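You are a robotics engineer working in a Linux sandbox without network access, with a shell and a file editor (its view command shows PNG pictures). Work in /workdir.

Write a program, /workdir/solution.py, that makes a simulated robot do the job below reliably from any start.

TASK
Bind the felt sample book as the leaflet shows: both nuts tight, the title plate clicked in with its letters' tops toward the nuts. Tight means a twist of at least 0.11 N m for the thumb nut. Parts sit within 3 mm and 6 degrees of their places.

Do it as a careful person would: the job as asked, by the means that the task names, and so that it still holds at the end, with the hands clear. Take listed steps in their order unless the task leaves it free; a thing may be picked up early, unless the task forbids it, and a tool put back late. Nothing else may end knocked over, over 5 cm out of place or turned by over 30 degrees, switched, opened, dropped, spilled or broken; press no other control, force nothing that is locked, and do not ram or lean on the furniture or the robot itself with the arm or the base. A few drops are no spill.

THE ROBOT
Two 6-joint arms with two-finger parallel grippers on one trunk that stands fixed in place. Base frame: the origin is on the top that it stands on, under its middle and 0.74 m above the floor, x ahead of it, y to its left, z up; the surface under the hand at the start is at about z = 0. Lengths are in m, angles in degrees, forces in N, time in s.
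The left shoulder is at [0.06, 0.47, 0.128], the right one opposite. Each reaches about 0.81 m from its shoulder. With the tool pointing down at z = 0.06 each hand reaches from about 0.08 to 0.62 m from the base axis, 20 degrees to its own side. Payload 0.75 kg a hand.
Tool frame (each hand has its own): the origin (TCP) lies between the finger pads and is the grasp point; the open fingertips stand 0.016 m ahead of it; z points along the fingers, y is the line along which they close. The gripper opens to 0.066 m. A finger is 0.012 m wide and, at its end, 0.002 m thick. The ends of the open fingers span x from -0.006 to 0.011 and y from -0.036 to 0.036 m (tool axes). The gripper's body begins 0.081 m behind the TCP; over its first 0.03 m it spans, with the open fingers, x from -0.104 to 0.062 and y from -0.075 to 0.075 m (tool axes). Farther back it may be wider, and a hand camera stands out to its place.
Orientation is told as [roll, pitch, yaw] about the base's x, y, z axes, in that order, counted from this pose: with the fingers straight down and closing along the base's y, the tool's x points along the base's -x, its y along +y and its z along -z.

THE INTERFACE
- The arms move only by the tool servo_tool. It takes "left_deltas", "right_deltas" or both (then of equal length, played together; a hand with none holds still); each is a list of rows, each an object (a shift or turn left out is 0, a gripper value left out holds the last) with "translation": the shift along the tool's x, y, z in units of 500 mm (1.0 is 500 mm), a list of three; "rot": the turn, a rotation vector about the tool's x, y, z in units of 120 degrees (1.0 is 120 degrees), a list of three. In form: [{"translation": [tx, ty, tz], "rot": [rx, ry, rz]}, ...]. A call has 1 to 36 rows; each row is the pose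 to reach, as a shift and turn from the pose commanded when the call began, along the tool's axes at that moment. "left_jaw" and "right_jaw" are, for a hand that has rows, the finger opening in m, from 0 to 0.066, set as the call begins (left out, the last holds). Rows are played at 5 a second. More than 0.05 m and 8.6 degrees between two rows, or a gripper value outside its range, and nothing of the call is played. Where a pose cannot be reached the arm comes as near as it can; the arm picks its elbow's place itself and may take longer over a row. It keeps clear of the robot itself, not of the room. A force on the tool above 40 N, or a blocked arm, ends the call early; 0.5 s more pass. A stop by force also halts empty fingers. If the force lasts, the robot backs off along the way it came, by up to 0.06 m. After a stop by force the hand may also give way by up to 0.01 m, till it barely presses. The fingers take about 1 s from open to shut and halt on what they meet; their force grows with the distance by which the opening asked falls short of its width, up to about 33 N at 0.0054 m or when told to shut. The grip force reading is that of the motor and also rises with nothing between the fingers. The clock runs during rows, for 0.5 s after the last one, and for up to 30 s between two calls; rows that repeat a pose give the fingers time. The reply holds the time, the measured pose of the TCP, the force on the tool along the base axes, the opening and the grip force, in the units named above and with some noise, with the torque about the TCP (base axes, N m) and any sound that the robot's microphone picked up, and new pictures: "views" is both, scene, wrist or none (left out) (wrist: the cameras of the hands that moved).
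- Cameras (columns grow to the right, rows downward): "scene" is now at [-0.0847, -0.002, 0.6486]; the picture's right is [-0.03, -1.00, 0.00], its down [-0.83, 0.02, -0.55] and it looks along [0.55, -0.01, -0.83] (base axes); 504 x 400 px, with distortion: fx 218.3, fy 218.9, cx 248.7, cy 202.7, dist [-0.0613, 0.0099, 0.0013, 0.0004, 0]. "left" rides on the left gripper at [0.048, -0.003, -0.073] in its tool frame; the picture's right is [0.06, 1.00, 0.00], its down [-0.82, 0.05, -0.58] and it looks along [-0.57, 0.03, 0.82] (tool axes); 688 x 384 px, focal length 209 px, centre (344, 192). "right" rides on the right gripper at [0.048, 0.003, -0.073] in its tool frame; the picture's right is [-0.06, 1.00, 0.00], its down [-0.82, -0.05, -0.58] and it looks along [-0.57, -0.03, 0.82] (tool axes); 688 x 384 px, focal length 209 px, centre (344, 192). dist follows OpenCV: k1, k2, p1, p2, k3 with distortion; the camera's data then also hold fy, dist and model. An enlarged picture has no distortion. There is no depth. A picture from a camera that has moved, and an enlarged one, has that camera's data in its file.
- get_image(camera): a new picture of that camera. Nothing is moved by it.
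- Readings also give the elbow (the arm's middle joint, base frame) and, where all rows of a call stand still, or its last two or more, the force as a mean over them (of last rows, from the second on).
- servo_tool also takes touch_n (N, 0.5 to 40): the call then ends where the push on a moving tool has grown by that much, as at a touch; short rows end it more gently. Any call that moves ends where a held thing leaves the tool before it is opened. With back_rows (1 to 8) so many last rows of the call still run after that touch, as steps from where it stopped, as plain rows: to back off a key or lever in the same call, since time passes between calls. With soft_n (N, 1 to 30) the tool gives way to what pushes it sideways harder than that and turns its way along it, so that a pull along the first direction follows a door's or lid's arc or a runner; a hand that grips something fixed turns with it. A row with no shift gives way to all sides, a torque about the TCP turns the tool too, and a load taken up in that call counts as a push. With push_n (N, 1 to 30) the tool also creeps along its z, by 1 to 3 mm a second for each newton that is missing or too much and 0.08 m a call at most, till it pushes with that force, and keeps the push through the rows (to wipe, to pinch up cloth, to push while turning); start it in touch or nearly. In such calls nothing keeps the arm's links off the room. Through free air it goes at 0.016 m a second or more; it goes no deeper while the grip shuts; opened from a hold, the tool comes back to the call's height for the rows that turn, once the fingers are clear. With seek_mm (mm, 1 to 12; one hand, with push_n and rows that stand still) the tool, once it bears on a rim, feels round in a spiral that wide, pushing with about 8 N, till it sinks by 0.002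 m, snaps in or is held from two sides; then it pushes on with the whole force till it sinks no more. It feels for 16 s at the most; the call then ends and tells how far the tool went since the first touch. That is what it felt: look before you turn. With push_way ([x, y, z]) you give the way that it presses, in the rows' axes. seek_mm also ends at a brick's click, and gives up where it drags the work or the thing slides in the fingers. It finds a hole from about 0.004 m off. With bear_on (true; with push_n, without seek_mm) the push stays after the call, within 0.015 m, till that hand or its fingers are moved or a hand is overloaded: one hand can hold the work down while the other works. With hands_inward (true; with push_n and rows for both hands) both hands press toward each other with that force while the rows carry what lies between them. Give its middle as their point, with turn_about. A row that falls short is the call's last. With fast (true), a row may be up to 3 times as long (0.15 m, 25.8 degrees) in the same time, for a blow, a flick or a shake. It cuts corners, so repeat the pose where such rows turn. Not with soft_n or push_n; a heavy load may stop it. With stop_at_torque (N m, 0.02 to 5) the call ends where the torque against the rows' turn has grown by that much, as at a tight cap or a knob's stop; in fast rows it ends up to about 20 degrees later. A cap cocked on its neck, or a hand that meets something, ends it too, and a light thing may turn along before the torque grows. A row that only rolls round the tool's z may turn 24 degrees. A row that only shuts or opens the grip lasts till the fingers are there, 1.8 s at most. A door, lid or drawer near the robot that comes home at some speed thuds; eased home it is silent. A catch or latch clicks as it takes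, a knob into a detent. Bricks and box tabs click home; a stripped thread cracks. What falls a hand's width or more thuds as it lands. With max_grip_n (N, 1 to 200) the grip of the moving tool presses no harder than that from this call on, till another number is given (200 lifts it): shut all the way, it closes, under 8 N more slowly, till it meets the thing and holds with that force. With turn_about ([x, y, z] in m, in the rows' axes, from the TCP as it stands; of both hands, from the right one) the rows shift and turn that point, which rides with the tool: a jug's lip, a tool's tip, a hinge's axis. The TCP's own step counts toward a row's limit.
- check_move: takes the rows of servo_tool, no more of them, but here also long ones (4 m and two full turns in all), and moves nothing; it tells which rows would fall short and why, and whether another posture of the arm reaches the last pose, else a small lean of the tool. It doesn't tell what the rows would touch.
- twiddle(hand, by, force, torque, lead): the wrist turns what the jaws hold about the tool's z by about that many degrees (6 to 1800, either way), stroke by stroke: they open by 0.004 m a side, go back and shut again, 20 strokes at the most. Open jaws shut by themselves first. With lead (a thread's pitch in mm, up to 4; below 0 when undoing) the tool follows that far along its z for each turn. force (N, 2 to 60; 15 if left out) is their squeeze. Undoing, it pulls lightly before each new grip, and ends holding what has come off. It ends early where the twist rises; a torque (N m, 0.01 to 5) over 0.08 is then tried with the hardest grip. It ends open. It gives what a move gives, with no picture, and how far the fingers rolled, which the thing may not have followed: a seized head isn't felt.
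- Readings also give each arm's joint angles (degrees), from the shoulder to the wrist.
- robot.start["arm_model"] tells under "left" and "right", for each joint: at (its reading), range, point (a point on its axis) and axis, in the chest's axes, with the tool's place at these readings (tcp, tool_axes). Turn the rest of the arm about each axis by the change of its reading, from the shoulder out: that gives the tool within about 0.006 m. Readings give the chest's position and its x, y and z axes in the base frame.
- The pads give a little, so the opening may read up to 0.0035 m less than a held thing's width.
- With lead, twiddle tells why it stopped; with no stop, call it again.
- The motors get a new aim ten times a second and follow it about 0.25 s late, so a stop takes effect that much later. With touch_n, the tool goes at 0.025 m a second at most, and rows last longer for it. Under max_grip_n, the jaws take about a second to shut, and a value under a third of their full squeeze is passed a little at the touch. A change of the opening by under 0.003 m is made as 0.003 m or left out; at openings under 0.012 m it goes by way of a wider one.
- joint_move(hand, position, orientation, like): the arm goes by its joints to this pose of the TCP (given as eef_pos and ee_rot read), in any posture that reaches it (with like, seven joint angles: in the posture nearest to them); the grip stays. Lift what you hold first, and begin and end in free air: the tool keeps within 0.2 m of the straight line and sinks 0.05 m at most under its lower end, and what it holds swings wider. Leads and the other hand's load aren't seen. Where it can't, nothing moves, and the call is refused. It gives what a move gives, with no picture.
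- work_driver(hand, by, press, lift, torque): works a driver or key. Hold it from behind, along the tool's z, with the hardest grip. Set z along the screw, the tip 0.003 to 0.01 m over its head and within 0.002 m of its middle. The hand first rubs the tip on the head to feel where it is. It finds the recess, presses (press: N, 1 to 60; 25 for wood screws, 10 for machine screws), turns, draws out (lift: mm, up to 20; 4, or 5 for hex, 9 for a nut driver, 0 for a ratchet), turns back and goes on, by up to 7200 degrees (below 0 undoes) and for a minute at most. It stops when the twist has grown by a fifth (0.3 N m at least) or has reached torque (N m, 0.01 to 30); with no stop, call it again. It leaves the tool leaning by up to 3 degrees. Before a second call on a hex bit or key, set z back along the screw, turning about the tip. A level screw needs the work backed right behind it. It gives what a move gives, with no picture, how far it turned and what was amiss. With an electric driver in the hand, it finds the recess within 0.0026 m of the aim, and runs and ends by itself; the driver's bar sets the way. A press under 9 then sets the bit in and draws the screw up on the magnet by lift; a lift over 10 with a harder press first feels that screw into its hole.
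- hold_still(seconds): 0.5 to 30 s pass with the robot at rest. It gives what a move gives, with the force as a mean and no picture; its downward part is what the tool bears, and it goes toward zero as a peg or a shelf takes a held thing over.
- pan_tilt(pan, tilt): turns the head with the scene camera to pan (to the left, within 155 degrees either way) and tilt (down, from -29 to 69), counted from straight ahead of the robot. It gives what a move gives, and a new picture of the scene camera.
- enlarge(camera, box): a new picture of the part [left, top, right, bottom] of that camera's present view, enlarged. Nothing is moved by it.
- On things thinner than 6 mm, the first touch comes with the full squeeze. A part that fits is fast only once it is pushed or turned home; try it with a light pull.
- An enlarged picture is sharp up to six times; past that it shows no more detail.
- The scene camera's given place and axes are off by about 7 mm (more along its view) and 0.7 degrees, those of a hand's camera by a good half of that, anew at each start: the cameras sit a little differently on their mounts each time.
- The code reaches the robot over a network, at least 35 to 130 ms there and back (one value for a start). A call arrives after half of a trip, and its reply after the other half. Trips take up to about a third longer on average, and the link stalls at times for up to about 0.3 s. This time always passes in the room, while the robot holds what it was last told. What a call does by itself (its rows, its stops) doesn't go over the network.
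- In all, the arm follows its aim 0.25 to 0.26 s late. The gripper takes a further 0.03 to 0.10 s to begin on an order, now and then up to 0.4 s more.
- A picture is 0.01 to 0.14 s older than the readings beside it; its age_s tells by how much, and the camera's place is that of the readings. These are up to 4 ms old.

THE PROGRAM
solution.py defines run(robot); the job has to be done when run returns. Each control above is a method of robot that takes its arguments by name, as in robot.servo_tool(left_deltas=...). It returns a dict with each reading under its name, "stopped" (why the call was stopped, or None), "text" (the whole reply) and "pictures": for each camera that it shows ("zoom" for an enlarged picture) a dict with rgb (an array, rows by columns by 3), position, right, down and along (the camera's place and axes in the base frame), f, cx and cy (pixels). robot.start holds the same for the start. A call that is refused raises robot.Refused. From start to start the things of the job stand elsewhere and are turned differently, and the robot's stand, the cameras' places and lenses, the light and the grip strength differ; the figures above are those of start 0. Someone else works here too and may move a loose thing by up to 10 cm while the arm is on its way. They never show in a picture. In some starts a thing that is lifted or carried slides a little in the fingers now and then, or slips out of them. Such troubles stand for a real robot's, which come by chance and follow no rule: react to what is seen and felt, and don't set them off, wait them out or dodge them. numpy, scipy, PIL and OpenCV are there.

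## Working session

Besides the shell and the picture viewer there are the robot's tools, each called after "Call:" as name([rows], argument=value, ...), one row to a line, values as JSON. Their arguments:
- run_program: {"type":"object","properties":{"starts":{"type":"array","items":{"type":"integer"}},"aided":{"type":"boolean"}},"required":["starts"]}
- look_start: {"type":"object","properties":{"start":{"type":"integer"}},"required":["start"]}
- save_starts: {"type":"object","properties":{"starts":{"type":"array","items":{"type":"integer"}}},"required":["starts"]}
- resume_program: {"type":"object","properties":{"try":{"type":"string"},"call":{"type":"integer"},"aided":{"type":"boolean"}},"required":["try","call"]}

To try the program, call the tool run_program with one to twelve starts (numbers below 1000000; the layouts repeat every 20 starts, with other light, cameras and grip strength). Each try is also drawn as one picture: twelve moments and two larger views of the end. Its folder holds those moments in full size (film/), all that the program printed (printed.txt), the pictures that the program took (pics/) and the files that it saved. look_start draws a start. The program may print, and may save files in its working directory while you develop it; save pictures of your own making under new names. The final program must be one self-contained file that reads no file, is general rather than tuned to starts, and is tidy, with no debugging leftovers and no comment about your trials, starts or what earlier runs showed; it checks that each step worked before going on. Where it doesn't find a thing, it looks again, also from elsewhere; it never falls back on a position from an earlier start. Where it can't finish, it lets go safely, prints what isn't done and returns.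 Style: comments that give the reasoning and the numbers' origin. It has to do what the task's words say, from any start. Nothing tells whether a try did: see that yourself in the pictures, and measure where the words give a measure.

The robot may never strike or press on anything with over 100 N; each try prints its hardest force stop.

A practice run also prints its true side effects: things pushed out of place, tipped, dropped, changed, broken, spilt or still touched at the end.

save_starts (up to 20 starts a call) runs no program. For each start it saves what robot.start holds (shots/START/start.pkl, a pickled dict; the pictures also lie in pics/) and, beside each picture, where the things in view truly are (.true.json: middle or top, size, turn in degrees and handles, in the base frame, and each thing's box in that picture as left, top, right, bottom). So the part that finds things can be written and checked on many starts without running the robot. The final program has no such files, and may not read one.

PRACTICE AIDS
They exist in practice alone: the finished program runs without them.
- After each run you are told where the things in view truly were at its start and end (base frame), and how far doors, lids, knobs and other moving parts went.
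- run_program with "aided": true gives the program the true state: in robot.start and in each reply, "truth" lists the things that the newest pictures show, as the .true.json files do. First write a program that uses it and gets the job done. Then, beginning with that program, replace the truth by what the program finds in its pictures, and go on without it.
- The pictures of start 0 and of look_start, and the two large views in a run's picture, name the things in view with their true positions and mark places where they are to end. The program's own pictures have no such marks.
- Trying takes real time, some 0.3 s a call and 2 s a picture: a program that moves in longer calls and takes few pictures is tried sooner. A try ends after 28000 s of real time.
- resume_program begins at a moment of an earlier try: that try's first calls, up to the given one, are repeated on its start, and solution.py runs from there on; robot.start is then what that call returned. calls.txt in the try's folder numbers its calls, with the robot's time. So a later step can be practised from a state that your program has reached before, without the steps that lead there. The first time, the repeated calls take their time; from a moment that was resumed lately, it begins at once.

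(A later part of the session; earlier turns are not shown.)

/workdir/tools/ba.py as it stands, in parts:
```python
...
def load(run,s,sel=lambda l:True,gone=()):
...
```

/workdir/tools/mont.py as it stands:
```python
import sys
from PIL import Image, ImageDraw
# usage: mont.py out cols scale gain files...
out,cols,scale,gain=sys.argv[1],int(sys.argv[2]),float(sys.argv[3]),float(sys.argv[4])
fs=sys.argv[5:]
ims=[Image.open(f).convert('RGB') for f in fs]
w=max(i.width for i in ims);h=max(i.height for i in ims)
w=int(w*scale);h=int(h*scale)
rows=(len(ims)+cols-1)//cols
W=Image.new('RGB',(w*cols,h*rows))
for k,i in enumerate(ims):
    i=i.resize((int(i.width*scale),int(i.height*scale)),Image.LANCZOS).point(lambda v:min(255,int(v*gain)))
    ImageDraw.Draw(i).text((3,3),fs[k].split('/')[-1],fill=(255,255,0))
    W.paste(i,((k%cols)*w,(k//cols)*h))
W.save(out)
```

```bash
cd /workdir; sed -n 1,290p src/d_job.py
```

```text
# ---------------------------------------------------------------- the job

WIDE_OPEN = 0.066
CRUISE = 0.075  # the posts' tips stand 0.054 m high
PAD = np.array([3.8, 0, 0]) * MM  # the middle of a finger's end lies a little off the wrist's axis
IN_GRIP = spread_of([2.5, 0.7, 1.2], [1.5, 3.5, 1])  # tool axes: flat pads leave sliding and pivoting
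END_RADIUS = 6.5 * MM  # from the middle of a finger's end to its corners, with some room
SPINS = [turn(UP * angle * DEG) for angle in sorted(range(-180, 180, 20), key=abs)]
PITCH, LEAD_IN = 0.9 * MM, 4.5 * MM  # as seen; a nut sinks this far onto a post before it bites
STROKE = 135 * DEG  # either way; after three quarters of a turn the pads centre the nut the other way too
TIGHT = 0.17  # N m beyond the wrist's friction: the 0.11 asked, and three times the reading's noise
TIPS_BOX = [258, 108, 430, 204]  # the part of a hand camera's picture that holds the finger ends


def find_board(view):
    """Slide and turn the pattern of the coloured parts over the table until the hues agree."""
    pixel = 4 * MM
    table = from_above(np.array([0.35, 0, 0.024]), pixel, 400)
    pixels = view.project(table.on_level(all_pixels(table), 0.024))
    hues = tones(sample(view.smooth(1), pixels))[..., 1:]
    hues = (hues - np.median(hues[view.holds(pixels)], axis=0)) * view.holds(pixels)[..., None]
    model = from_above(np.array([0, 0, 0.024]), pixel, 220)
    pattern = np.nan_to_num(tones(render(model, Kit(np.eye(4)).things(), all_pixels(model))[0]))[..., 1:]
    pattern = (pattern - pattern.mean((0, 1))).astype(np.float32)
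    found = []
    for yaw in np.arange(-90, 90, 1.5):
        turned = cv2.warpAffine(pattern, cv2.getRotationMatrix2D(tuple(model.centre), yaw, 1), tuple(model.size))
        _, score, _, corner = cv2.minMaxLoc(cv2.matchTemplate(hues.astype(np.float32), turned, cv2.TM_CCORR))
        found.append((score / np.sum(pattern ** 2), yaw, corner))
    score, yaw, corner = max(found)
    return level_pose(table.on_level(corner + model.centre, 0.024) * [1, 1, 0], yaw * DEG), score


def pointing(across, lean):
    """Tool axes for fingers that close along `across`, leaning so that the camera's side goes down."""
    return np.column_stack([np.cross(across, -UP), across, -UP]) @ turn([0, -lean, 0])


def raised(T, height):
    return pose(T[:3, :3], T[:3, 3] + height * UP)


def gape(part):
    return min(WIDE_OPEN, part.width + 0.014)


class Binder:
    def __init__(self, robot):
        self.robot = robot
        self.arms = [Arm(robot, "left"), Arm(robot, "right")]
        self.kit = self.working = None

    def park(self, arm, **options):
        """Over the bare table beside the trunk, out of the other arm's way and the head's view."""
        rest = pose(pointing(np.array([arm.sign, 0.0, 0]), 0), (0.14, arm.sign * 0.28, 0.15))
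        now = arm.tool()
        arm.move(raised(now, max(0, CRUISE - now[2, 3])), rest, pace=35 * MM, **options)
        self.working = None

    def find_fingers(self, arm):
        """The camera sits differently at each start: find the finger ends in its view, against the bare table."""
        behind = Thing("table", [box((-300, 300), (-300, 300), (100, 110), TABLE, edges=False)], np.eye(4))
        for before, y in ((0.07, 0.26), (0.09, 0.22), (0.11, 0.18)):
            spot = (self.kit.board.corners()[8:16, 0].min() - before, arm.sign * y, 0.08)
            arm.move(pose(pointing(np.array([arm.sign, 0.0, 0]), 0), spot), jaw=0.045)
            view = View(self.robot.enlarge(camera=arm.side, box=TIPS_BOX)["pictures"]["zoom"], arm.eye)
            fingers = Thing("fingers", finger_solids(arm.opening), np.eye(4), spread_of(3, 0.25))
            edges, _ = fit(view, [fingers, behind], [fingers], [(5, 14), (2, 4), (1, 4), (1, 3)])
            print("fingers", edges.met.mean(), (inverse(fingers.T) @ arm.eye)[:3, 3] / MM)
            if edges.met.mean() > 0.75:
                arm.eye = inverse(fingers.T) @ arm.eye
                return
        raise Setback(f"the {arm.side} camera does not show its fingers")

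    def surroundings(self, arm):
        return self.kit.things() + [Thing("fingers", finger_solids(arm.opening), arm.tool(), rides=CAMERA)]

    def look(self, arm, around=None):
        """Take a picture with a hand's camera and correct the arm and the things by it.

        The view's `found` lists the things whose edges are where they are now believed to be.
        """
        picture = arm.picture(around)
        slopes, before = arm.camera_doubt()
        view, things, held = View(picture, arm.camera()), self.surroundings(arm), arm.held
        if held:
            held.T, held.spread = arm.tool() @ arm.grip, turned_spread(IN_GRIP, arm.tool()[:3, :3])
        free = [t for t in things if t.spread is not None and view.holds(view.project(t.corners())).any()]
        marks = [self.kit.board] + [t for t in free if t is not held]
        # The landmarks lie about 0.15 m from the camera.
        blur = view.f * np.sqrt(np.linalg.eigvalsh(before[:3, :3] / 0.15 ** 2 + before[3:, 3:])[-1])
        if coarse_levels(blur):
            fit(view, things, [], coarse_levels(blur), before, marks)
        for thing in free:
            if coarse_levels(view.blur(thing)):
                fit(view, things, [thing], coarse_levels(view.blur(thing)))
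        edges, after = fit(view, things, free, [(1, 4), (1, 2)], before, marks)
        arm.learn(slopes, before, view.T, after[:6, :6])
        if held:
            arm.grip = inverse(arm.tool()) @ arm.camera() @ inverse(view.T) @ held.T
        self.note(arm, view, things, edges, blur)
        view.things, view.found = things, []
        for k, thing in enumerate(free, 1):
            met = edges.met[edges.index == things.index(thing)]
            if met.sum() >= max(12, 0.55 * len(met)):
                view.found.append(thing)
                thing.spread = at_least(after[6 * k:6 * k + 6, 6 * k:6 * k + 6], RESTING)
        return view

    def can_be(self, arm, tool, part=None):
        """Whether the arm reaches this pose, with the hand clear of everything but the part it is after."""
        if not arm.reaches(tool):
            return False
        hand = Thing("hand", hand_solids(part.width, gape(part)) if part else hand_solids(0, WIDE_OPEN), tool)
        return all(clearance(hand, thing) > 0 for thing in self.kit.things() if thing is not part)

    def hover(self, spot, height, back=0.0, swing=0.0):
        """Bring the nearer hand's camera to face a spot from above, or slantwise from `back` before it."""
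        arm = min(self.arms, key=lambda arm: np.linalg.norm(spot - arm.points[0]))
        across = turn(UP * swing) @ unit(np.cross(UP, spot - arm.points[0]))
        for lean in range(0, 50, 10):
            rot = pointing(across, lean * DEG)
            tool = pose(rot, spot - height * rot[:, 2] - back * np.cross(across, UP))
            if self.can_be(arm, tool):
                self.travel(arm, tool, jaw=WIDE_OPEN)
                return arm
        return None

    def travel(self, arm, goal, **options):
        """Up, across above the posts, and down to the goal, with the other arm parked."""
        if self.working not in (None, arm):
            self.park(self.working)
        self.working, now = arm, arm.tool()
        arm.move(*[raised(T, CRUISE - T[2, 3]) for T in (now, goal) if T[2, 3] < CRUISE], goal, **options)

    def find(self, part):
        """Look for a lost part: where it was last known, then over the whole board, nearest first."""
        spots = apply(self.kit.board.T, [(x * MM, y * MM, RAIL_TOP) for x in (-110, 0, 110) for y in range(-300, 301, 100)])
        near = np.r_[part.last[:2], RAIL_TOP]
        for spot in [near, *sorted(spots, key=lambda spot: np.linalg.norm(spot - near))]:
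            arm = self.hover(spot, 0.12)
            if arm:
                for place, _, score in likely_places(self.look(arm), self.surroundings(arm), part, spot, self.kit.within):
                    print("  candidate", place / MM, score)
                    if self.recognise(part, place):
                        return
        raise Setback(f"the {part.name} is nowhere to be seen")

    def recognise(self, part, place):
        """Look closely at a likely place, and from the side too, until one way of lying is left."""
        ways, around = [], place + 2 * (part.shape() - part.middle)
        for back, swing in ((0, 0), (0.13, 0), (0.13, 50), (0.13, -50)):
            arm = self.hover(place, 0.06, back, swing * DEG)
            if arm is None:
                continue
            view, others = self.look(arm, around), self.surroundings(arm)
            if not ways:
                for place, yaw, _ in likely_places(view, others, part, place, self.kit.within)[:1]:
                    ways = ways_to_lie(view, others, part, place, yaw)
            ways = weigh(view, others, part, ways)
            print("  ways", [(int(w), int(np.arccos(T[2, 2]) / DEG)) for w, T, _ in ways[:8]], ways and ways[0][1][:3, 3] / MM)
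            if all(T[:3, 2] @ ways[0][1][:3, 2] > np.cos(15 * DEG) for _, T, _ in ways):
                break
        if ways and ways[0][0] > 12:
            _, part.T, part.spread = ways[0]
        return part.T is not None

    def prepare(self):
        board, score = find_board(View(self.robot.start["pictures"]["scene"],
                                       camera_pose(self.robot.start["pictures"]["scene"])))
        print("board", board[:3, 3], turn_vector(board[:3, :3]) / DEG, score)
        self.kit = Kit(board)
        for arm in self.arms:
            self.park(arm)
            arm.resync()
        for arm in self.arms:
            self.find_fingers(arm)
            for y, z in ((200, 170), (110, 110)):
                arm.move(board @ pose(pointing(np.array([arm.sign, 0.0, 0]), 0), np.array([-30, arm.sign * y, z]) * MM))
                self.look(arm)
            self.park(arm)

    # ------------------------------------------------------------ taking and leaving

    def by_nearness(self, T):
        return sorted(self.arms, key=lambda arm: np.linalg.norm(T[:3, 3] - arm.points[0]))

    def flat_grips(self, part):
        """Arms and tool poses (the part's axes) that close on a flat part's long edges, handiest first.

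        The wrist leans toward its own shoulder, which lengthens the reach. A part on rails
        is gripped past its underside, one on a bare surface with the finger ends down on that.
        """
        for bite in (part.bite, min(part.bite, -0.2 * MM)):
            for along in (0, 14, -14):
                for lean in (12, 20, 28, 36, -12) if bite == part.bite else (0, 12, 24, 36, -12):
                    for arm in self.by_nearness(part.T):
                        for side in (arm.sign, -arm.sign):
                            rot = pointing(np.array([side, 0.0, 0]), lean * DEG)
                            depth = bite - END_RADIUS * abs(np.sin(lean * DEG))
                            yield arm, pose(rot, part.middle + [0, along * MM, -depth] - rot @ PAD)

    def nut_grips(self, nut, leans):
        """Arms and tool poses (the nut's axes) that close on its head, square to its axis."""
        middle, axis = apply(nut.T, nut.middle), nut.T[:3, 2]
        for lean in leans:
            for arm in self.by_nearness(nut.T):
                if abs(axis[2]) > np.cos(10 * DEG):
                    acrosses = [spin @ unit(np.cross(UP, middle - arm.points[0])) for spin in SPINS]
                else:
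                    acrosses = [side * unit(np.cross(UP, axis)) for side in (1, -1)]
                for across in acrosses:
                    rot = pointing(across, lean * DEG)
                    yield arm, inverse(nut.T) @ pose(rot, middle + rot @ (3.5 * MM * UP - PAD))

    def choose(self, part, grips, goals):
        """The first grip that suits both where the part lies and one of its goals, with that goal."""
        for arm, grip in grips:
            if self.can_be(arm, part.T @ grip, part):
                for goal in goals(arm, grip):
                    if self.can_be(arm, goal @ grip, part):
                        return arm, grip, goal
        return None

    def pick(self, arm, part, grip):
        self.travel(arm, raised(part.T @ grip, 0.015 + part.rise), jaw=gape(part))
        part.spread = at_least(part.spread, spread_of([1, 1, 0.15], [0.1, 0.1, 1]))
        if part not in self.look(arm).found:
            raise Setback("it is not where it was")
        tool = part.T @ grip
        arm.move(raised(tool, 0.008), pace=8 * MM)
        arm.settle(tool, np.eye(4), leeway_of([1.2, 1.2, 0.7], [1.5, 1, 1]))
        hand = Thing("hand", hand_solids(part.width, gape(part)), tool)
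        if part in self.kit.pages and clearance(hand, self.kit.board) < 1 * MM:
            arm.nudge(raised(tool, -2 * MM), np.eye(4), leeway_of([1.2, 1.2, 0.7], 1.5), touching=True)
        arm.hold(1, jaw=0)
        print("  shut", arm.opening, inverse(part.T) @ arm.tool()[:, 3] / MM)
        if not -4 * MM < arm.opening - part.width < 1.5 * MM:  # the pads give by up to 3.5 mm
            raise Setback("the fingers missed it")
        arm.held, arm.grip, arm.taken_from, part.rides = part, inverse(arm.tool()) @ part.T, arm.tool(), CAMERA

    def release(self, arm, rise=0.04):
        """Open by 3.5 mm a side, which clears the neighbours, and draw straight up."""
        part, arm.held = arm.held, None
        part.T, part.rides = arm.tool() @ arm.grip, None
        arm.hold(2, jaw=part.width + 0.007)
        arm.move(raised(arm.tool(), rise), pace=12 * MM)

    def put_down(self, arm, tool):
        self.travel(arm, raised(tool, 0.01))
        arm.move(raised(tool, 0.004), pace=4 * MM)
        arm.settle(raised(tool, 0.001), np.eye(4), leeway_of([3, 3, 1], 2), touching=True)
        self.release(arm)

    def look_at_held(self, arm):
        """Find the held part and the book in one picture, so that the camera's own error drops out."""
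        part = arm.held
        part.T = arm.tool() @ arm.grip
        self.kit.disturb()
        was = self.kit.back.T, arm.grip
        found = part in self.look(arm, part.corners() if part in self.kit.pages else None).found
        print("   back moved", gap(self.kit.back.T, was[0]) / leeway_of(1, 1), "grip", gap(arm.grip, was[1]) / leeway_of(1, 1))
        if not found:
            raise Setback("it is not in the fingers as it should be")

    def offset(self, arm, place):
        """How far the held part is from a place in the back cover's axes."""
        return gap(arm.tool() @ arm.grip, self.kit.back.T @ place)

    def engage(self, arm, entry, beside, aligned, under):
        """Lower the held part at an entry (back cover's axes), until it is seen `under` that height above it.

        It first waits `beside` the entry, where it does not hide it from the camera.
        """
        def over(height, aside=0):
            return self.kit.back.T @ pose(at=height * UP + aside) @ entry

        def show(what):
            print("  ", what, self.offset(arm, entry) / leeway_of(1, 1), arm.reply[f"{arm.side}_force"])

        self.travel(arm, over(0.015, beside) @ inverse(arm.grip))
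        for _ in range(6):
            arm.move(over(0.007, beside) @ inverse(arm.grip), pace=8 * MM)
            self.look_at_held(arm)
            show("beside")
            arm.move(over(0.004) @ inverse(arm.grip), pace=8 * MM)
            arm.settle(over(0.0025), arm.grip, aligned, tries=25)
            show("aligned")
```

```bash
cd /workdir; sed -n 290,570p src/d_job.py; cat tools/tail.py tools/lk.py tools/summ.py; cat /tmp/n1.py
```

```text
            show("aligned")
            for _ in range(3):  # a step down lands within about 1.5 mm
                arm.nudge(over(under - 0.003), arm.grip, aligned * [0.9, 0.9, 1.7, 2.5, 2, 0.9], touching=True)
                show("engaged")
                if self.offset(arm, entry)[2] < under - 0.0005:
                    break
            if self.offset(arm, entry)[2] < under:
                self.look_at_held(arm)
                show("seen")
                if self.offset(arm, entry)[2] < under:
                    return
            arm.move(raised(arm.tool(), 0.008), touching=True)
        raise Setback("it does not go on")

    def check_seat(self, arm, part):
        self.kit.bind(part)
        view = self.look(arm, self.kit.back.corners())
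        share = presence(view, view.things, part)
        print("  lies", part in view.found, f"{share:.2f}", gap(part.T, self.kit.back.T @ part.seat) / leeway_of(1, 1))
        if share < 0.6:
            raise Setback("it does not lie in its seat")

    # ------------------------------------------------------------ the pages

    def add_page(self, page):
        if np.all(np.abs(gap(page.T, self.kit.back.T @ page.seat)) < leeway_of(2, 3)):  # it fell into place
            return self.check_seat(self.working, page)
        tips = pose(at=POST_TOP * UP)
        plan = self.choose(page, self.flat_grips(page), lambda arm, grip: [raised(self.kit.back.T @ tips, 0.002)])
        if plan is None:
            raise Setback("no grip reaches it")
        arm, grip, _ = plan
        self.pick(arm, page, grip)
        self.engage(arm, tips, np.array([-0.014, 0, 0]), leeway_of([0.45, 0.45, 1.2], [0.8, 1.5, 0.35]), -0.002)
        self.slide_down(arm, page, tips)
        self.release(arm)
        self.check_seat(arm, page)

    def slide_down(self, arm, page, tips):
        """The posts widen 10 mm below their tips, and a page that is off centre catches there.

        It is let go 2.5 mm above its seat, where the fingers are clear of the felt under it.
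        """
        def below(depth):
            return raised(self.kit.back.T @ tips, -depth)

        def show(what):
            print("  ", what, self.offset(arm, tips) / leeway_of(1, 1), arm.reply[f"{arm.side}_force"])

        last = POST_TOP - page.seat[2, 3] - (0 if page is self.kit.cover else 0.0025)
        straight = leeway_of([0.4, 0.4, 2], [2, 3, 0.3])
        for _ in range(6):
            arm.settle(below(0.006), arm.grip, leeway_of([0.6, 0.6, 2.5], [1.2, 2, 0.45]), tries=8, touching=True)
            show("centred")
            arm.nudge(below(min(0.015, last + 0.001)), arm.grip, straight, touching=True)
            show("ledge")
            if self.offset(arm, tips)[2] < -0.0113:
                break
            arm.nudge(below(0.006), arm.grip, straight, touching=True)
            self.look_at_held(arm)
        else:
            raise Setback("it catches on the posts")
        if self.offset(arm, tips)[2] > 0.001 - last:
            arm.move(below(last) @ inverse(arm.grip), pace=4 * MM, touching=True)
        show("down")

    # ------------------------------------------------------------ the nuts

    def spun(self, arm, tool):
        """The same tool pose at every heading, first with the wrist toward its shoulder."""
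        handy = unit(np.cross(UP, tool[:3, 3] - arm.points[0]))
        facing = turn(UP * (np.arctan2(*handy[1::-1]) - np.arctan2(*tool[1::-1, 1])))
        return [spin @ facing for spin in SPINS]

    def turn_up(self, nut):
        """Turn a tipped nut upward as far as the hand may lean, and set it down in the open.

        That is 75 degrees at best: an upturned nut then falls on its side, and from there upright.
        """
        leans, plans = (0, 20, -20, 40, -35), []
        for arm, grip in self.nut_grips(nut, leans):
            if self.can_be(arm, nut.T @ grip, nut):
                for lean in leans:
                    rot = pointing(np.array([1.0, 0, 0]), lean * DEG) @ grip[:3, :3].T
                    plans.append((round(np.arccos(np.clip(rot[2, 2], -1, 1)) / (10 * DEG)), len(plans), arm, grip, rot))
        for *_, arm, grip, rot in sorted(plans):
            spot = apply(self.kit.board.T, [-0.02, arm.sign * 0.175, BOARD_TOP - (nut.shape() @ rot[2]).min()])
            for spin in self.spun(arm, pose(rot, spot) @ grip):
                tool = pose(spin @ rot, spot) @ grip
                if self.can_be(arm, tool, nut):
                    self.pick(arm, nut, grip)
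                    self.put_down(arm, tool @ inverse(grip) @ inverse(arm.grip))
                    nut.lose()
                    return self.find(nut)
        raise Setback("no grip reaches it")

    def add_nut(self, nut):
        for _ in range(4):
            if nut.T[2, 2] < np.cos(15 * DEG):
                self.turn_up(nut)
        if nut.T[2, 2] < np.cos(15 * DEG):
            raise Setback("it does not stand upright")
        taken = [np.sign(other.seat[1, 3]) for other in self.kit.nuts if other.rides is self.kit.back]
        tip = min((np.array([x * MM, y * MM, POST_TOP]) for x, y, _ in HOLES if np.sign(y) not in taken),
                  key=lambda tip: np.linalg.norm(apply(self.kit.back.T, tip) - nut.T[:3, 3]))

        def goals(arm, grip):
            at = apply(self.kit.back.T, tip)
            return [pose(spin, at) for spin in self.spun(arm, pose(at=at) @ grip)]

        plan = self.choose(nut, self.nut_grips(nut, (0, 15, 28, 40)), goals)
        if plan is None:
            raise Setback("no grip reaches it")
        arm, grip, goal = plan
        self.pick(arm, nut, grip)
        entry = inverse(self.kit.back.T) @ goal
        aside = -0.012 * unit(np.cross(UP, (entry @ grip)[:3, 1]))
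        self.engage(arm, entry, aside, leeway_of([0.4, 0.4, 1.2], [1, 1, 30]), -0.002)
        self.release(arm, rise=0.02)
        nut.seat = raised(entry, -LEAD_IN)
        self.check_seat(arm, nut)
        self.checkpoint("nut on")
        self.tighten(nut)

    def tighten(self, nut):
        """Run a nut down in strokes of the last joint alone, so that the hand stays over the post."""
        def around(arm, roll):
            # The finger ends stay 2.4 mm above the cover's frame and still cover the seated head.
            post = apply(self.kit.back.T, np.r_[nut.seat[:2, 3], POST_TOP - 0.0055])
            q = arm.solve(pose(pointing(unit(np.cross(UP, post - arm.points[0])), 0), post), arm.easy)
            if q is None:
                raise Setback("no hand can stand upright over it")
            return np.r_[q[:5], roll]

        def look():
            self.kit.disturb()
            view = self.look(arm)
            if nut not in view.found and presence(view, view.things, nut) < 0.6:
                raise Setback("it is not on its post")
            nut.seat[2, 3] = (inverse(self.kit.back.T) @ nut.T)[2, 3]

        arm, friction = self.by_nearness(nut.T)[0], []
        self.travel(arm, raised(arm.tool(around(arm, STROKE)), 0.022), jaw=0.03)
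        look()
        for k in range(6):  # an idle stroke shows the wrist's friction, and its axis in the pictures
            arm.roll(-STROKE / 3)
            friction.append(arm.twist())
            if k % 2:
                self.look(arm)
        print("   friction", np.array(friction), arm.errors[MOUNT] / leeway_of(1, 1))
        arm.roll(2 * STROKE)
        look()
        arm.move(arm.tool(around(arm, STROKE)), pace=8 * MM)
        for _ in range(24):
            # Rolling shakes the other joints out of their friction, so the command is mended after it.
            goal = around(arm, STROKE)
            miss = gap(arm.tool(goal), arm.tool())[:3]
            aim = np.r_[(arm.aim + 0.7 * (goal - arm.q))[:5], STROKE]
            if np.linalg.norm(miss) > 2 * MM:
                arm.play([aim])
                arm.roll(-STROKE)
                print("   dry", miss / MM)
            else:
                arm.play([aim], jaw=0)
                if arm.opening < nut.width - 4 * MM:
                    raise Setback("the fingers missed it")
                twists, step, start = [0.0], 8 * DEG, arm.tool()
                arm.aim = aim + arm.bend(4)  # bearing down keeps the light book in its nest
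                while arm.aim[5] > -STROKE and min(twists[-2:]) < TIGHT:
                    arm.roll(-step)
                    twists.append(arm.twist() - np.mean(friction))
                    step = (8 if max(twists[-3:]) > 0.07 else 33) * DEG
                    if np.any(np.abs(gap(arm.tool(), start)[:3] + 1.5 * MM * UP) > 2.5 * MM):
                        break
                print(f"   stroke nut {(nut.seat[2, 3] - POST_TOP) / MM:.1f} miss", miss / MM, "went", gap(arm.tool(), start)[:3] / MM, arm.opening, np.array(twists[1:]))
                arm.play([np.r_[aim[:5], arm.aim[5]]])
                arm.hold(1, jaw=0.027)
                nut.seat[2, 3] -= PITCH * (STROKE - arm.q[5]) / (2 * np.pi)
                if min(twists[-2:]) >= TIGHT:
                    arm.move(raised(arm.tool(), 0.03), pace=8 * MM)
                    return look()
            arm.roll(STROKE - arm.aim[5])
            look()
        raise Setback("it does not get tight")

    # ------------------------------------------------------------ the title plate

    def read_letters(self, plate):
        """Set the plate's x toward its letters' tops, which hold a sixth more ink than their feet (F, T, R)."""
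        arm = self.hover(plate.T[:3, 3], 0.05)
        view = arm and self.look(arm, plate.corners())
        if not view or plate not in view.found:
            raise Setback("it is not where it was")
        face = np.array([[(x, y, 5.7) for y in np.arange(-26, 26, 0.25)] for x in np.arange(-8, 8.1, 0.25)]) * MM
        light = sample(view.rgb, view.project(apply(plate.T, face))).mean(-1)
        ink = np.mean(1 - light / light.max(0), axis=1)
        ink = ink[ink >= (ink.max() + ink.min()) / 2]
        print("  ink", ink.mean(), ink[-8:].mean() / ink[:8].mean())
        if ink.mean() < 0.2:  # the letters cover 0.4 of their band
            raise Setback("it lies face down")
        if ink[-8:].mean() < ink[:8].mean():
            plate.T = plate.T @ pose(turn(UP * np.pi))

    def add_plate(self, plate):
        self.read_letters(plate)
        rim = raised(plate.seat, 0.0021)
        plan = self.choose(plate, self.flat_grips(plate), lambda arm, grip: [self.kit.back.T @ rim])
        if plan is None:
            raise Setback("no grip reaches it")
        arm, grip, _ = plan
        self.pick(arm, plate, grip)
        self.engage(arm, rim, np.array([0, 0, 0.012]), leeway_of([0.45, 0.45, 1.2], [1, 1.5, 0.6]), 0.0015)
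        self.release(arm, rise=0.025)
        self.check_seat(arm, plate)
        self.click_in(arm, plate)
        self.check_seat(arm, plate)

    def click_in(self, arm, plate):
        """Press on the plate's middle with the fingers shut, harder and harder until it snaps."""
        rot = plate.T[:3, :3] @ pointing(np.array([arm.sign, 0.0, 0]), 0)
        tool = pose(rot, apply(plate.T, [0, 0, 0.0065]) - rot @ PAD)
        arm.move(raised(tool, 0.02), jaw=0)
        arm.move(raised(tool, 0.004), pace=6 * MM)
        arm.settle(raised(tool, 0.002), np.eye(4), leeway_of([1.2, 1.2, 1], 2))
        arm.nudge(raised(tool, -0.002), np.eye(4), leeway_of([1.2, 1.2, 1], 2), touching=True)
        for force in range(6, 36, 4):
            arm.press(force)
            print("  press", force, gap(arm.tool(), tool) / leeway_of(1, 1), arm.reply[f"{arm.side}_force"], arm.reply.get("heard"))
            if "snap" in arm.reply.get("heard", ""):
                break
        snapped = "snap" in arm.reply.get("heard", "")
        arm.press(0)
        arm.move(raised(tool, 0.025), pace=8 * MM, touching=True)
        arm.hold(2, jaw=0.045)
        self.kit.disturb()
        if not snapped:
            raise Setback("it does not click")

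    # ------------------------------------------------------------ the whole

    def withdraw(self):
        """After a setback: lay down what is still held, open, and rise."""
        arm = self.working
        if arm.held and arm.opening > arm.held.width - 4 * MM:
            self.put_down(arm, arm.taken_from)
        if arm.held:
            arm.held.T, arm.held = arm.tool() @ arm.grip, None
        arm.move(raised(arm.tool(), 0.03), pace=8 * MM)

    def persist(self, step, part, *more):
        for _ in range(5):
            try:
                if part.T is None:
                    self.find(part)
                return step(part, *more)
            except Setback as setback:
                print(f"{part.name}: {setback}")
                self.withdraw()
                part.lose()
        raise Setback(f"the {part.name} could not be put in place")


def run(robot):
    binder = Binder(robot)
    try:
        binder.prepare()
        kit = binder.kit
        for step, parts in ((binder.add_page, kit.pages), (binder.add_nut, kit.nuts), (binder.add_plate, [kit.plate])):
            for part in parts:
                print("==", part.name)
                binder.persist(step, part)
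                binder.checkpoint(part.name)
        print("The book is bound.")
    except Setback as setback:
        print(f"Not finished: {setback}.")
    if binder.working:
        binder.park(binder.working)


# ---- development only
import pickle as _pickle, time as _time, traceback as _tb
np.set_printoptions(suppress=True, precision=2, linewidth=200)
_LOG, _LOOKS = [], []
def _overlay(view, E, S=1.5, gain=1.6):
    im = cv2.resize(np.clip(view.rgb * gain, 0, 255).astype('u1'), None, fx=S, fy=S, interpolation=cv2.INTER_LINEAR)
    for a, n, o, m, p in zip(E.pixels, E.normal, E.offsets, E.miss, E.peak):
        a = a + n * (o - m)
        pt = lambda q: tuple(np.round(((q + 0.5) * S - 0.5) * 16).astype(int))
        c = (255, 0, 0) if p < 0.7 else (0, 255, 255) if abs(m) < 0.5 else (255, 0, 255)
        cv2.circle(im, pt(a), 14, c, -1, cv2.LINE_AA, 4)
        if p >= 0.7: cv2.line(im, pt(a), pt(a + n * m * 4), c, 1, cv2.LINE_AA, 4)
    return im
def _note(self, arm, view, things, edges, blur):
    n = len(_LOOKS)
    print(f"  look {n} call {len(_LOG)} {arm.side} blur {blur:.1f} met {edges.met.mean():.2f} of {len(edges.met)}",
          *[f"{t.name}:{edges.met[edges.index == i].sum()}/{(edges.index == i).sum()}" for i, t in enumerate(things) if t is arm.held or t is self.kit.back or t in self.kit.nuts])
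    cv2.imwrite(f"look{n:03d}.jpg", _overlay(view, edges)[..., ::-1], [cv2.IMWRITE_JPEG_QUALITY, 88])
    _LOOKS.append(dict(call=len(_LOG), side=arm.side, q=arm.q, T=view.T, f=view.f, errors=arm.errors, eye=arm.eye, tool=arm.tool(), opening=arm.opening,
                       nuts=[t.T for t in self.kit.nuts], things={t.name: t.T for t in things}, held=arm.held and arm.held.name))
Binder.note = _note
class _Logged:
    def __init__(s, robot): s._r = robot; s.start = robot.start; s.Refused = robot.Refused
    def __getattr__(s, name):
        def call(**k):
            r = getattr(s._r, name)(**k)
            _LOG.append((name, k, {a: b for a, b in r.items() if a != "pictures"}))
            if r.get("stopped"): print("  STOPPED", len(_LOG), name, r["stopped"])
            return r
        return call
def _checkpoint(self, name):
    state = dict(self.__dict__); robot = state.pop("robot")
    for a in self.arms: a.robot = None; a.reply = {k: v for k, v in a.reply.items() if k != "pictures"}
    class P(_pickle.Pickler):
        def persistent_id(s, o): return o.__name__ if isinstance(o, type) and o.__name__ in ("Arm", "Kit", "Part", "Nut", "Thing", "Solid", "View") else None
    P(open(f"state{len(_LOG):04d}.pkl", "wb")).dump(state)
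    for a in self.arms: a.robot = robot
    print("CHECKPOINT", len(_LOG), name)
Binder.checkpoint = _checkpoint
def _restore(robot, path):
    class U(_pickle.Unpickler):
        def persistent_load(s, n): return globals()[n]
    b = Binder.__new__(Binder); b.__dict__.update(U(open(path, "rb")).load()); b.robot = robot
    for a in b.arms: a.robot = robot
    _LOG.extend([None] * int(path[-8:-4]))
    return b
_MOVES = []
_follow = Arm.follow
def _logged_follow(self, path, touching=False, **o):
    q0, trim = self.q, self.trim.copy()
    r = _follow(self, path, touching, **o)
    _MOVES.append((self.side, q0, np.array(path), self.q, trim, touching, self.chain(path[-1])[1][2], len(_LOG)))
    return r
Arm.follow = _logged_follow
_run = run
def run(robot):
    t = _time.time()
    try:
        _run(_Logged(robot))
    except Exception:
        print(_tb.format_exc()[-1500:])
    _pickle.dump(dict(log=_LOG, looks=_LOOKS, moves=_MOVES), open("log.pkl", "wb"))
    print("real", round(_time.time() - t), "cpu", round(_time.process_time()))
import sys,pickle,json,glob,os; sys.path[:0]=['.','tools']
import importlib.util
exec(''.join(open(f).read() for f in sorted(glob.glob('/workdir/src/*.py'))))
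exec(open('/workdir/tools/tail.py').read().split('def _note')[0])
from PIL import Image
def picture(f):
    j=json.load(open(f[:-4]+'.json')); j['rgb']=np.array(Image.open(f).convert('RGB')); return j
def runlog(run): return pickle.load(open(f'/workdir/runs/{run}/log.pkl','rb'))
def show(ims,cols,scale=1,out='pics/m.png'):
    while len(ims)%cols: ims.append(np.zeros_like(ims[0]))
    a=np.vstack([np.hstack(ims[i:i+cols]) for i in range(0,len(ims),cols)])
    Image.fromarray(cv2.resize(a,None,fx=scale,fy=scale,interpolation=cv2.INTER_AREA)).save(out)
overlay=_overlay
def views_of(run):
    L=runlog(run); fs=sorted(f for f in glob.glob(f'/workdir/runs/{run}/pics/*.png') if 'scene' not in f)
    fs=fs[len(fs)-len(L['looks']):]
    out=[]
    for f,l in zip(fs,L['looks']):
        v=View(picture(f),l['T']); assert abs(v.f-l['f'])<1e-6,(f,v.f,l['f'])
        kit=Kit(l['things']['board'])
        for t in kit.things(): t.T=l['things'].get(t.name,t.T)
        out.append((v,kit,Thing('fingers',finger_solids(l['opening']),l['things']['fingers']),l))
    return out
def shape(V,name,build,P,spread=None,levels=((2,4),(1,4),(1,4),(1,3))):
    keys=list(P); n=len(V); spread=spread_of(0.5,0.4) if spread is None else spread
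    T0=[l['things'][name] for *_,l in V]
    for scale,reach in levels:
        rows=[];offs=[];ws=[];Es=[];so=build(P); ds=[build({**P,k:P[k]+0.01}) for k in keys]; ths=[]
        for vi,(v,kit,fg,l) in enumerate(V):
            things=kit.things()+[fg]; th=[t for t in things if t.name==name][0]; th.solids=so; ths.append(th); T=th.T
            E=Edges(v,things,[things.index(th)],scale,reach); off,peak=E.peaks(np.zeros(len(E.index)))
            J=E.slopes(T[:3,3]); Jp=np.zeros((len(off),len(keys)))
            for j,s2 in enumerate(ds):
                for i,tag in enumerate(E.tags):
                    m,a,b=map(int,tag[:3]); c=(s2[m].corners-so[m].corners)/0.01
                    Jp[i,j]=J[i,:3]@T[:3,:3]@(c[a]*(1-tag[3])+c[b]*tag[3])
            A=np.zeros((len(off),6*n)); A[:,6*vi:6*vi+6]=J
            rows.append(np.hstack([A,Jp])); offs.append(off); ws.append(np.clip((peak-0.6)/0.2,0,1)); E.offsets,E.peak,E.miss=off,peak,off; Es.append(E)
        J,off,w0=np.vstack(rows),np.concatenate(offs),np.concatenate(ws); d=np.zeros(J.shape[1])
        pr=block_diag(*[np.linalg.inv(spread)]*n,np.eye(len(keys))*4)
        for it in range(8):
            w=w0/(1+((off-J@d)/scale/1.2)**2)/scale**2; H=J.T@(J*w[:,None])+pr
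            d=np.linalg.solve(H,J.T@(w*off)+pr@np.r_[np.concatenate([gap(a,t.T) for a,t in zip(T0,ths)]),np.zeros(len(keys))])
        for i,t in enumerate(ths): t.T=nudged(t.T,d[6*i:6*i+6])
        P={k:P[k]+x for k,x in zip(keys,d[6*n:])}
    print(name,{k:round(float(x),2) for k,x in P.items()},np.sqrt(np.diag(np.linalg.inv(H)))[6*n:],'rms',np.median(np.abs(off)))
    return [overlay(v[0],E,S=1) for v,E in zip(V,Es)]
def state(path):
    class U(pickle.Unpickler):
        def persistent_load(s, n): return globals()[n]
    b = Binder.__new__(Binder); b.__dict__.update(U(open('/workdir/runs/'+path, "rb")).load()); b.robot = None
    return b
def rebuild(run):
    """(view, kit, fingers, look) for each look, with pictures matched by call number."""
    L=runlog(run); fs=sorted(glob.glob(f'/workdir/runs/{run}/pics/*.png'),key=lambda f:int(os.path.basename(f).split('_')[0]))
    fs=[f for f in fs if 'scene' not in f]; fs=fs[len(fs)-len(L['looks']):]
    def get(i):
        l=L['looks'][i]; v=View(picture(fs[i]),l['T']); assert abs(v.f-l['f'])<1e-6
        kit=Kit(l['things']['board'])
        for t in kit.things(): t.T=l['things'].get(t.name)
        for t,T in zip(kit.nuts,l.get('nuts',[l['things'].get('thumb nut'),None])): t.T=T
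        for p in kit.pages+[kit.plate]:
            if p.T is not None and p.name!=l['held'] and np.linalg.norm(gap(p.T,kit.back.T@p.seat)[:3])<0.003: p.rides=kit.back
        kit.disturb()
        return v,kit,Thing('fingers',finger_solids(l['opening']),l['things']['fingers'],rides=CAMERA),l
    return get,L
import sys,re,glob
for pat in sys.argv[1:]:
  for d in sorted(glob.glob(f'/workdir/runs/{pat}*')):
    t=open(d+'/printed.txt').read(); print('##',d.split('/')[-1], re.findall(r'fingers.*',t)[:2] if '-v' in sys.argv else '')
    row=[]
    for part in t.split('\n== ')[1:]:
        name=part.split('\n')[0]; c=lambda w:len(re.findall(r'\n +'+w,part))
        s=f"{name[:8]}:{c('beside')}"+(f"/{c('ledge')}" if c('ledge')>1 else '')+(f" s{c('stroke')}d{c('dry')}" if 'nut' in name else '')
        row.append(s)
        for l in part.split('\n')[1:]:
            if l and not l.startswith(' ') and not l.startswith('CHECK') or 'STOPPED' in l: row.append('\n   !! '+l[:150]+'\n  ')
    print('  ',' | '.join(row))
exec(open('/workdir/tools/lk.py').read())
np.set_printoptions(suppress=True,precision=2,linewidth=200)
b=state('034_start15/state0293.pkl')
for arm in b.arms:
    for x in (0.155,0.105,0.085,0.065):
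        for y in (0.26,0.22,0.18):
            q=arm.solve(pose(pointing(np.array([arm.sign,0,0.]),0),(x,arm.sign*y,0.08)),arm.easy); print(arm.side,x,y,None if q is None else (q/DEG).round(),end=' | ')
        print()
print(arm.limits/DEG)
# layout 10: move kit
shift=pose(at=(0.05,0,0))
for t in b.kit.things(): t.T=shift@t.T
nut=b.kit.nuts[1]; R=turn([0,144*DEG,0]); nut.T=b.kit.board.T@pose(R,np.array([159,-44,11])*MM-R@[0,0,6.5*MM])
print(nut.T)
for arm,grip in b.nut_grips(nut,(0,10,20,30,-20,40,-35,-10)):
    tool=nut.T@grip; hand=Thing('h',hand_solids(nut.width,gape(nut)),tool); q=arm.solve(tool,arm.easy)
    print(arm.side,tool[:3,2],tool[:3,0],None if q is None else (q/DEG).round(),arm.reaches(tool),[(t.name,round(clearance(hand,t)/MM,1)) for t in b.kit.things() if t is not nut and clearance(hand,t)<0.003])
```

```bash
cd /workdir; python - <<'E'
import json,glob
for s in range(20):
    fs=glob.glob(f'shots/{s}/pics/*scene*.true.json')
    j=json.load(open(fs[0]))
    th=j if isinstance(j,list) else j.get('things',j)
    if s==10: print(json.dumps([t for t in th if 'nut' in json.dumps(t) or 'leaflet' in json.dumps(t) or 'board' in json.dumps(t)],indent=0)[:3000])
E
ls runs/033_start10 | head -30; tail -60 runs/033_start10/printed.txt | cut -c1-200
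```

```text
[
{
"name": "thumb nut",
"centre": [
0.524,
-0.004,
0.011
],
"size": [
0.018,
0.018,
0.013
],
"yaw": 2.0,
"tilt": 144,
"foot_top_z": [
0.0,
0.021
]
},
{
"name": "thumb nut",
"centre": [
0.397,
0.106,
0.019
],
"size": [
0.018,
0.018,
0.013
],
"yaw": 5.0,
"tilt": 0,
"foot_top_z": [
0.012,
0.025
]
},
{
"name": "sample book kit board",
"centre": [
0.365,
0.04,
0.01
],
"size": [
0.83,
0.28,
0.02
],
"yaw": -90.0,
"tilt": 0,
"foot_top_z": [
0.0,
0.02
],
"box": [
98,
135,
353,
218
]
}
]
calls.txt
film
film.png
log.pkl
look000.jpg
look001.jpg
look002.jpg
look003.jpg
look004.jpg
look005.jpg
look006.jpg
look007.jpg
look008.jpg
look009.jpg
look010.jpg
look011.jpg
look012.jpg
look013.jpg
look014.jpg
look015.jpg
look016.jpg
look017.jpg
look018.jpg
look019.jpg
look020.jpg
look021.jpg
look022.jpg
look023.jpg
look024.jpg
look025.jpg
   dry [0.1  0.75 0.91] -0.005084448498449533
  look 80 call 617 left blur 0.9 met 0.97 of 418 back cover:0/0 thumb nut:21/28
   stroke nut -5.2 miss [ 1.35 -0.42  0.42] 0.016 [-0.02  0.02  0.01  0.    0.01 -0.02  0.02  0.03  0.04]
  look 81 call 630 left blur 0.6 met 0.67 of 428 back cover:0/0 thumb nut:3/24
thumb nut: it is not on its post
  look 82 call 633 left blur 1.5 met 0.90 of 463 back cover:14/30
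  candidate [336.52  59.58  20.  ] 6.9298615
  look 83 call 635 left blur 3.3 met 0.89 of 347 back cover:13/25
  ways [(23, 144), (18, 147), (11, 46), (10, 139), (8, 39), (4, 97), (4, 94), (4, 51)] [323.12  68.25  60.66]
  look 84 call 637 left blur 4.3 met 0.81 of 436 back cover:21/81
  ways [(15, 144), (13, 147), (11, 46), (5, 140), (4, 97), (4, 94), (4, 51), (3, 50)] [324.36  67.    61.79]
  look 85 call 639 left blur 4.5 met 0.65 of 429 back cover:52/81
  ways [(11, 142), (11, 46), (5, 147), (4, 97), (4, 94), (4, 51), (3, 50), (3, 139)] [325.88  70.53  62.41]
  look 86 call 641 left blur 4.4 met 0.71 of 390 back cover:11/71
  ways [(-2, 142), (-11, 46), (-11, 95), (-12, 97), (-14, 51), (-15, 131), (-15, 142), (-17, 50)] [325.04  71.24  62.2 ]
  candidate [512.02  -4.92  20.  ] 4.516784
  look 87 call 644 right blur 4.8 met 0.96 of 273 back cover:0/0
  ways [(14, 35), (12, 46), (12, 137), (11, 32), (9, 142), (7, 48), (5, 39), (1, 131)] [528.29 -13.59   5.55]
  look 88 call 646 right blur 4.3 met 0.98 of 326 back cover:0/0
  ways [(23, 44), (23, 136), (22, 142), (21, 33), (20, 32), (17, 39), (7, 102), (7, 47)] [522.69 -17.17  13.31]
  look 89 call 648 right blur 4.9 met 0.50 of 173 back cover:0/0
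  ways [(38, 144), (30, 35), (29, 38), (18, 32)] [521.52 -14.69  17.88]
  look 90 call 650 right blur 4.9 met 0.96 of 277 back cover:0/0
  ways [(34, 144), (31, 34), (30, 37)] [520.15 -12.51  17.45]
thumb nut: no grip reaches it
  look 91 call 653 right blur 1.6 met 0.98 of 171 back cover:1/1
  candidate [517.9  -17.76  20.  ] 4.7758636
  look 92 call 655 right blur 4.2 met 0.92 of 249 back cover:0/0
  ways [(27, 143), (26, 39), (25, 141), (22, 36), (18, 35), (16, 138), (14, 47), (13, 44)] [517.77 -15.86  22.18]
  look 93 call 657 right blur 3.8 met 0.97 of 325 back cover:0/0
  ways [(45, 142), (39, 141), (37, 38), (35, 39), (26, 39), (24, 35)] [516.23 -17.48  21.74]
  look 94 call 659 right blur 4.5 met 0.46 of 167 back cover:0/0
  ways [(38, 37), (37, 37), (30, 37), (27, 142), (24, 141)] [529.63 -13.8    6.57]
  look 95 call 661 right blur 4.8 met 0.96 of 265 back cover:0/0
  ways [(45, 38), (35, 38), (32, 39)] [527.42 -12.43   5.32]
thumb nut: no grip reaches it
  look 96 call 664 right blur 1.5 met 0.99 of 166 back cover:0/0
  candidate [519.17 -17.68  20.  ] 4.703766
  look 97 call 666 right blur 4.1 met 0.93 of 235 back cover:0/0
  ways [(21, 34), (19, 141), (19, 142), (18, 39), (18, 36), (16, 43), (15, 128), (14, 133)] [528.79 -12.47   6.03]
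  look 98 call 668 right blur 3.8 met 0.97 of 327 back cover:0/0
  ways [(47, 143), (36, 143), (33, 33), (33, 38), (29, 38)] [516.76 -17.06  21.36]
  look 99 call 670 right blur 4.4 met 0.48 of 168 back cover:0/0
  ways [(39, 37), (38, 34), (31, 142), (22, 143)] [529.86 -13.57   6.44]
  look 100 call 672 right blur 4.6 met 0.95 of 262 back cover:0/0
  ways [(49, 38), (48, 36), (28, 145)] [527.61 -11.39   5.2 ]
thumb nut: no grip reaches it
  look 101 call 675 right blur 1.5 met 0.99 of 167 back cover:0/0
  candidate [519.36 -16.64  20.  ] 4.9350824
  look 102 call 677 right blur 4.0 met 0.93 of 233 back cover:0/0
  ways [(21, 38), (18, 39), (18, 144), (13, 49), (12, 143), (11, 179), (11, 130), (9, 36)] [529.49 -12.56   6.06]
  look 103 call 679 right blur 3.8 met 0.98 of 326 back cover:0/0
  ways [(39, 143), (31, 39), (29, 38), (24, 40), (23, 142)] [515.9  -17.99  22.47]
  look 104 call 681 right blur 4.4 met 0.50 of 177 back cover:0/0
  ways [(37, 36), (36, 37), (35, 145), (16, 144)] [529.77 -14.66   6.2 ]
  look 105 call 683 right blur 4.6 met 0.95 of 260 back cover:0/0
  ways [(44, 145), (39, 37), (38, 37)] [520.56 -12.53  17.1 ]
thumb nut: no grip reaches it
Not finished: the thumb nut could not be put in place.
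real 736 cpu 80
```

```bash
cd /workdir; R=runs/033_start10; python tools/mont.py pics/m.png 2 0.75 1 $R/look087.jpg $R/look088.jpg $R/look089.jpg $R/look090.jpg
```

```text
(no output)
```

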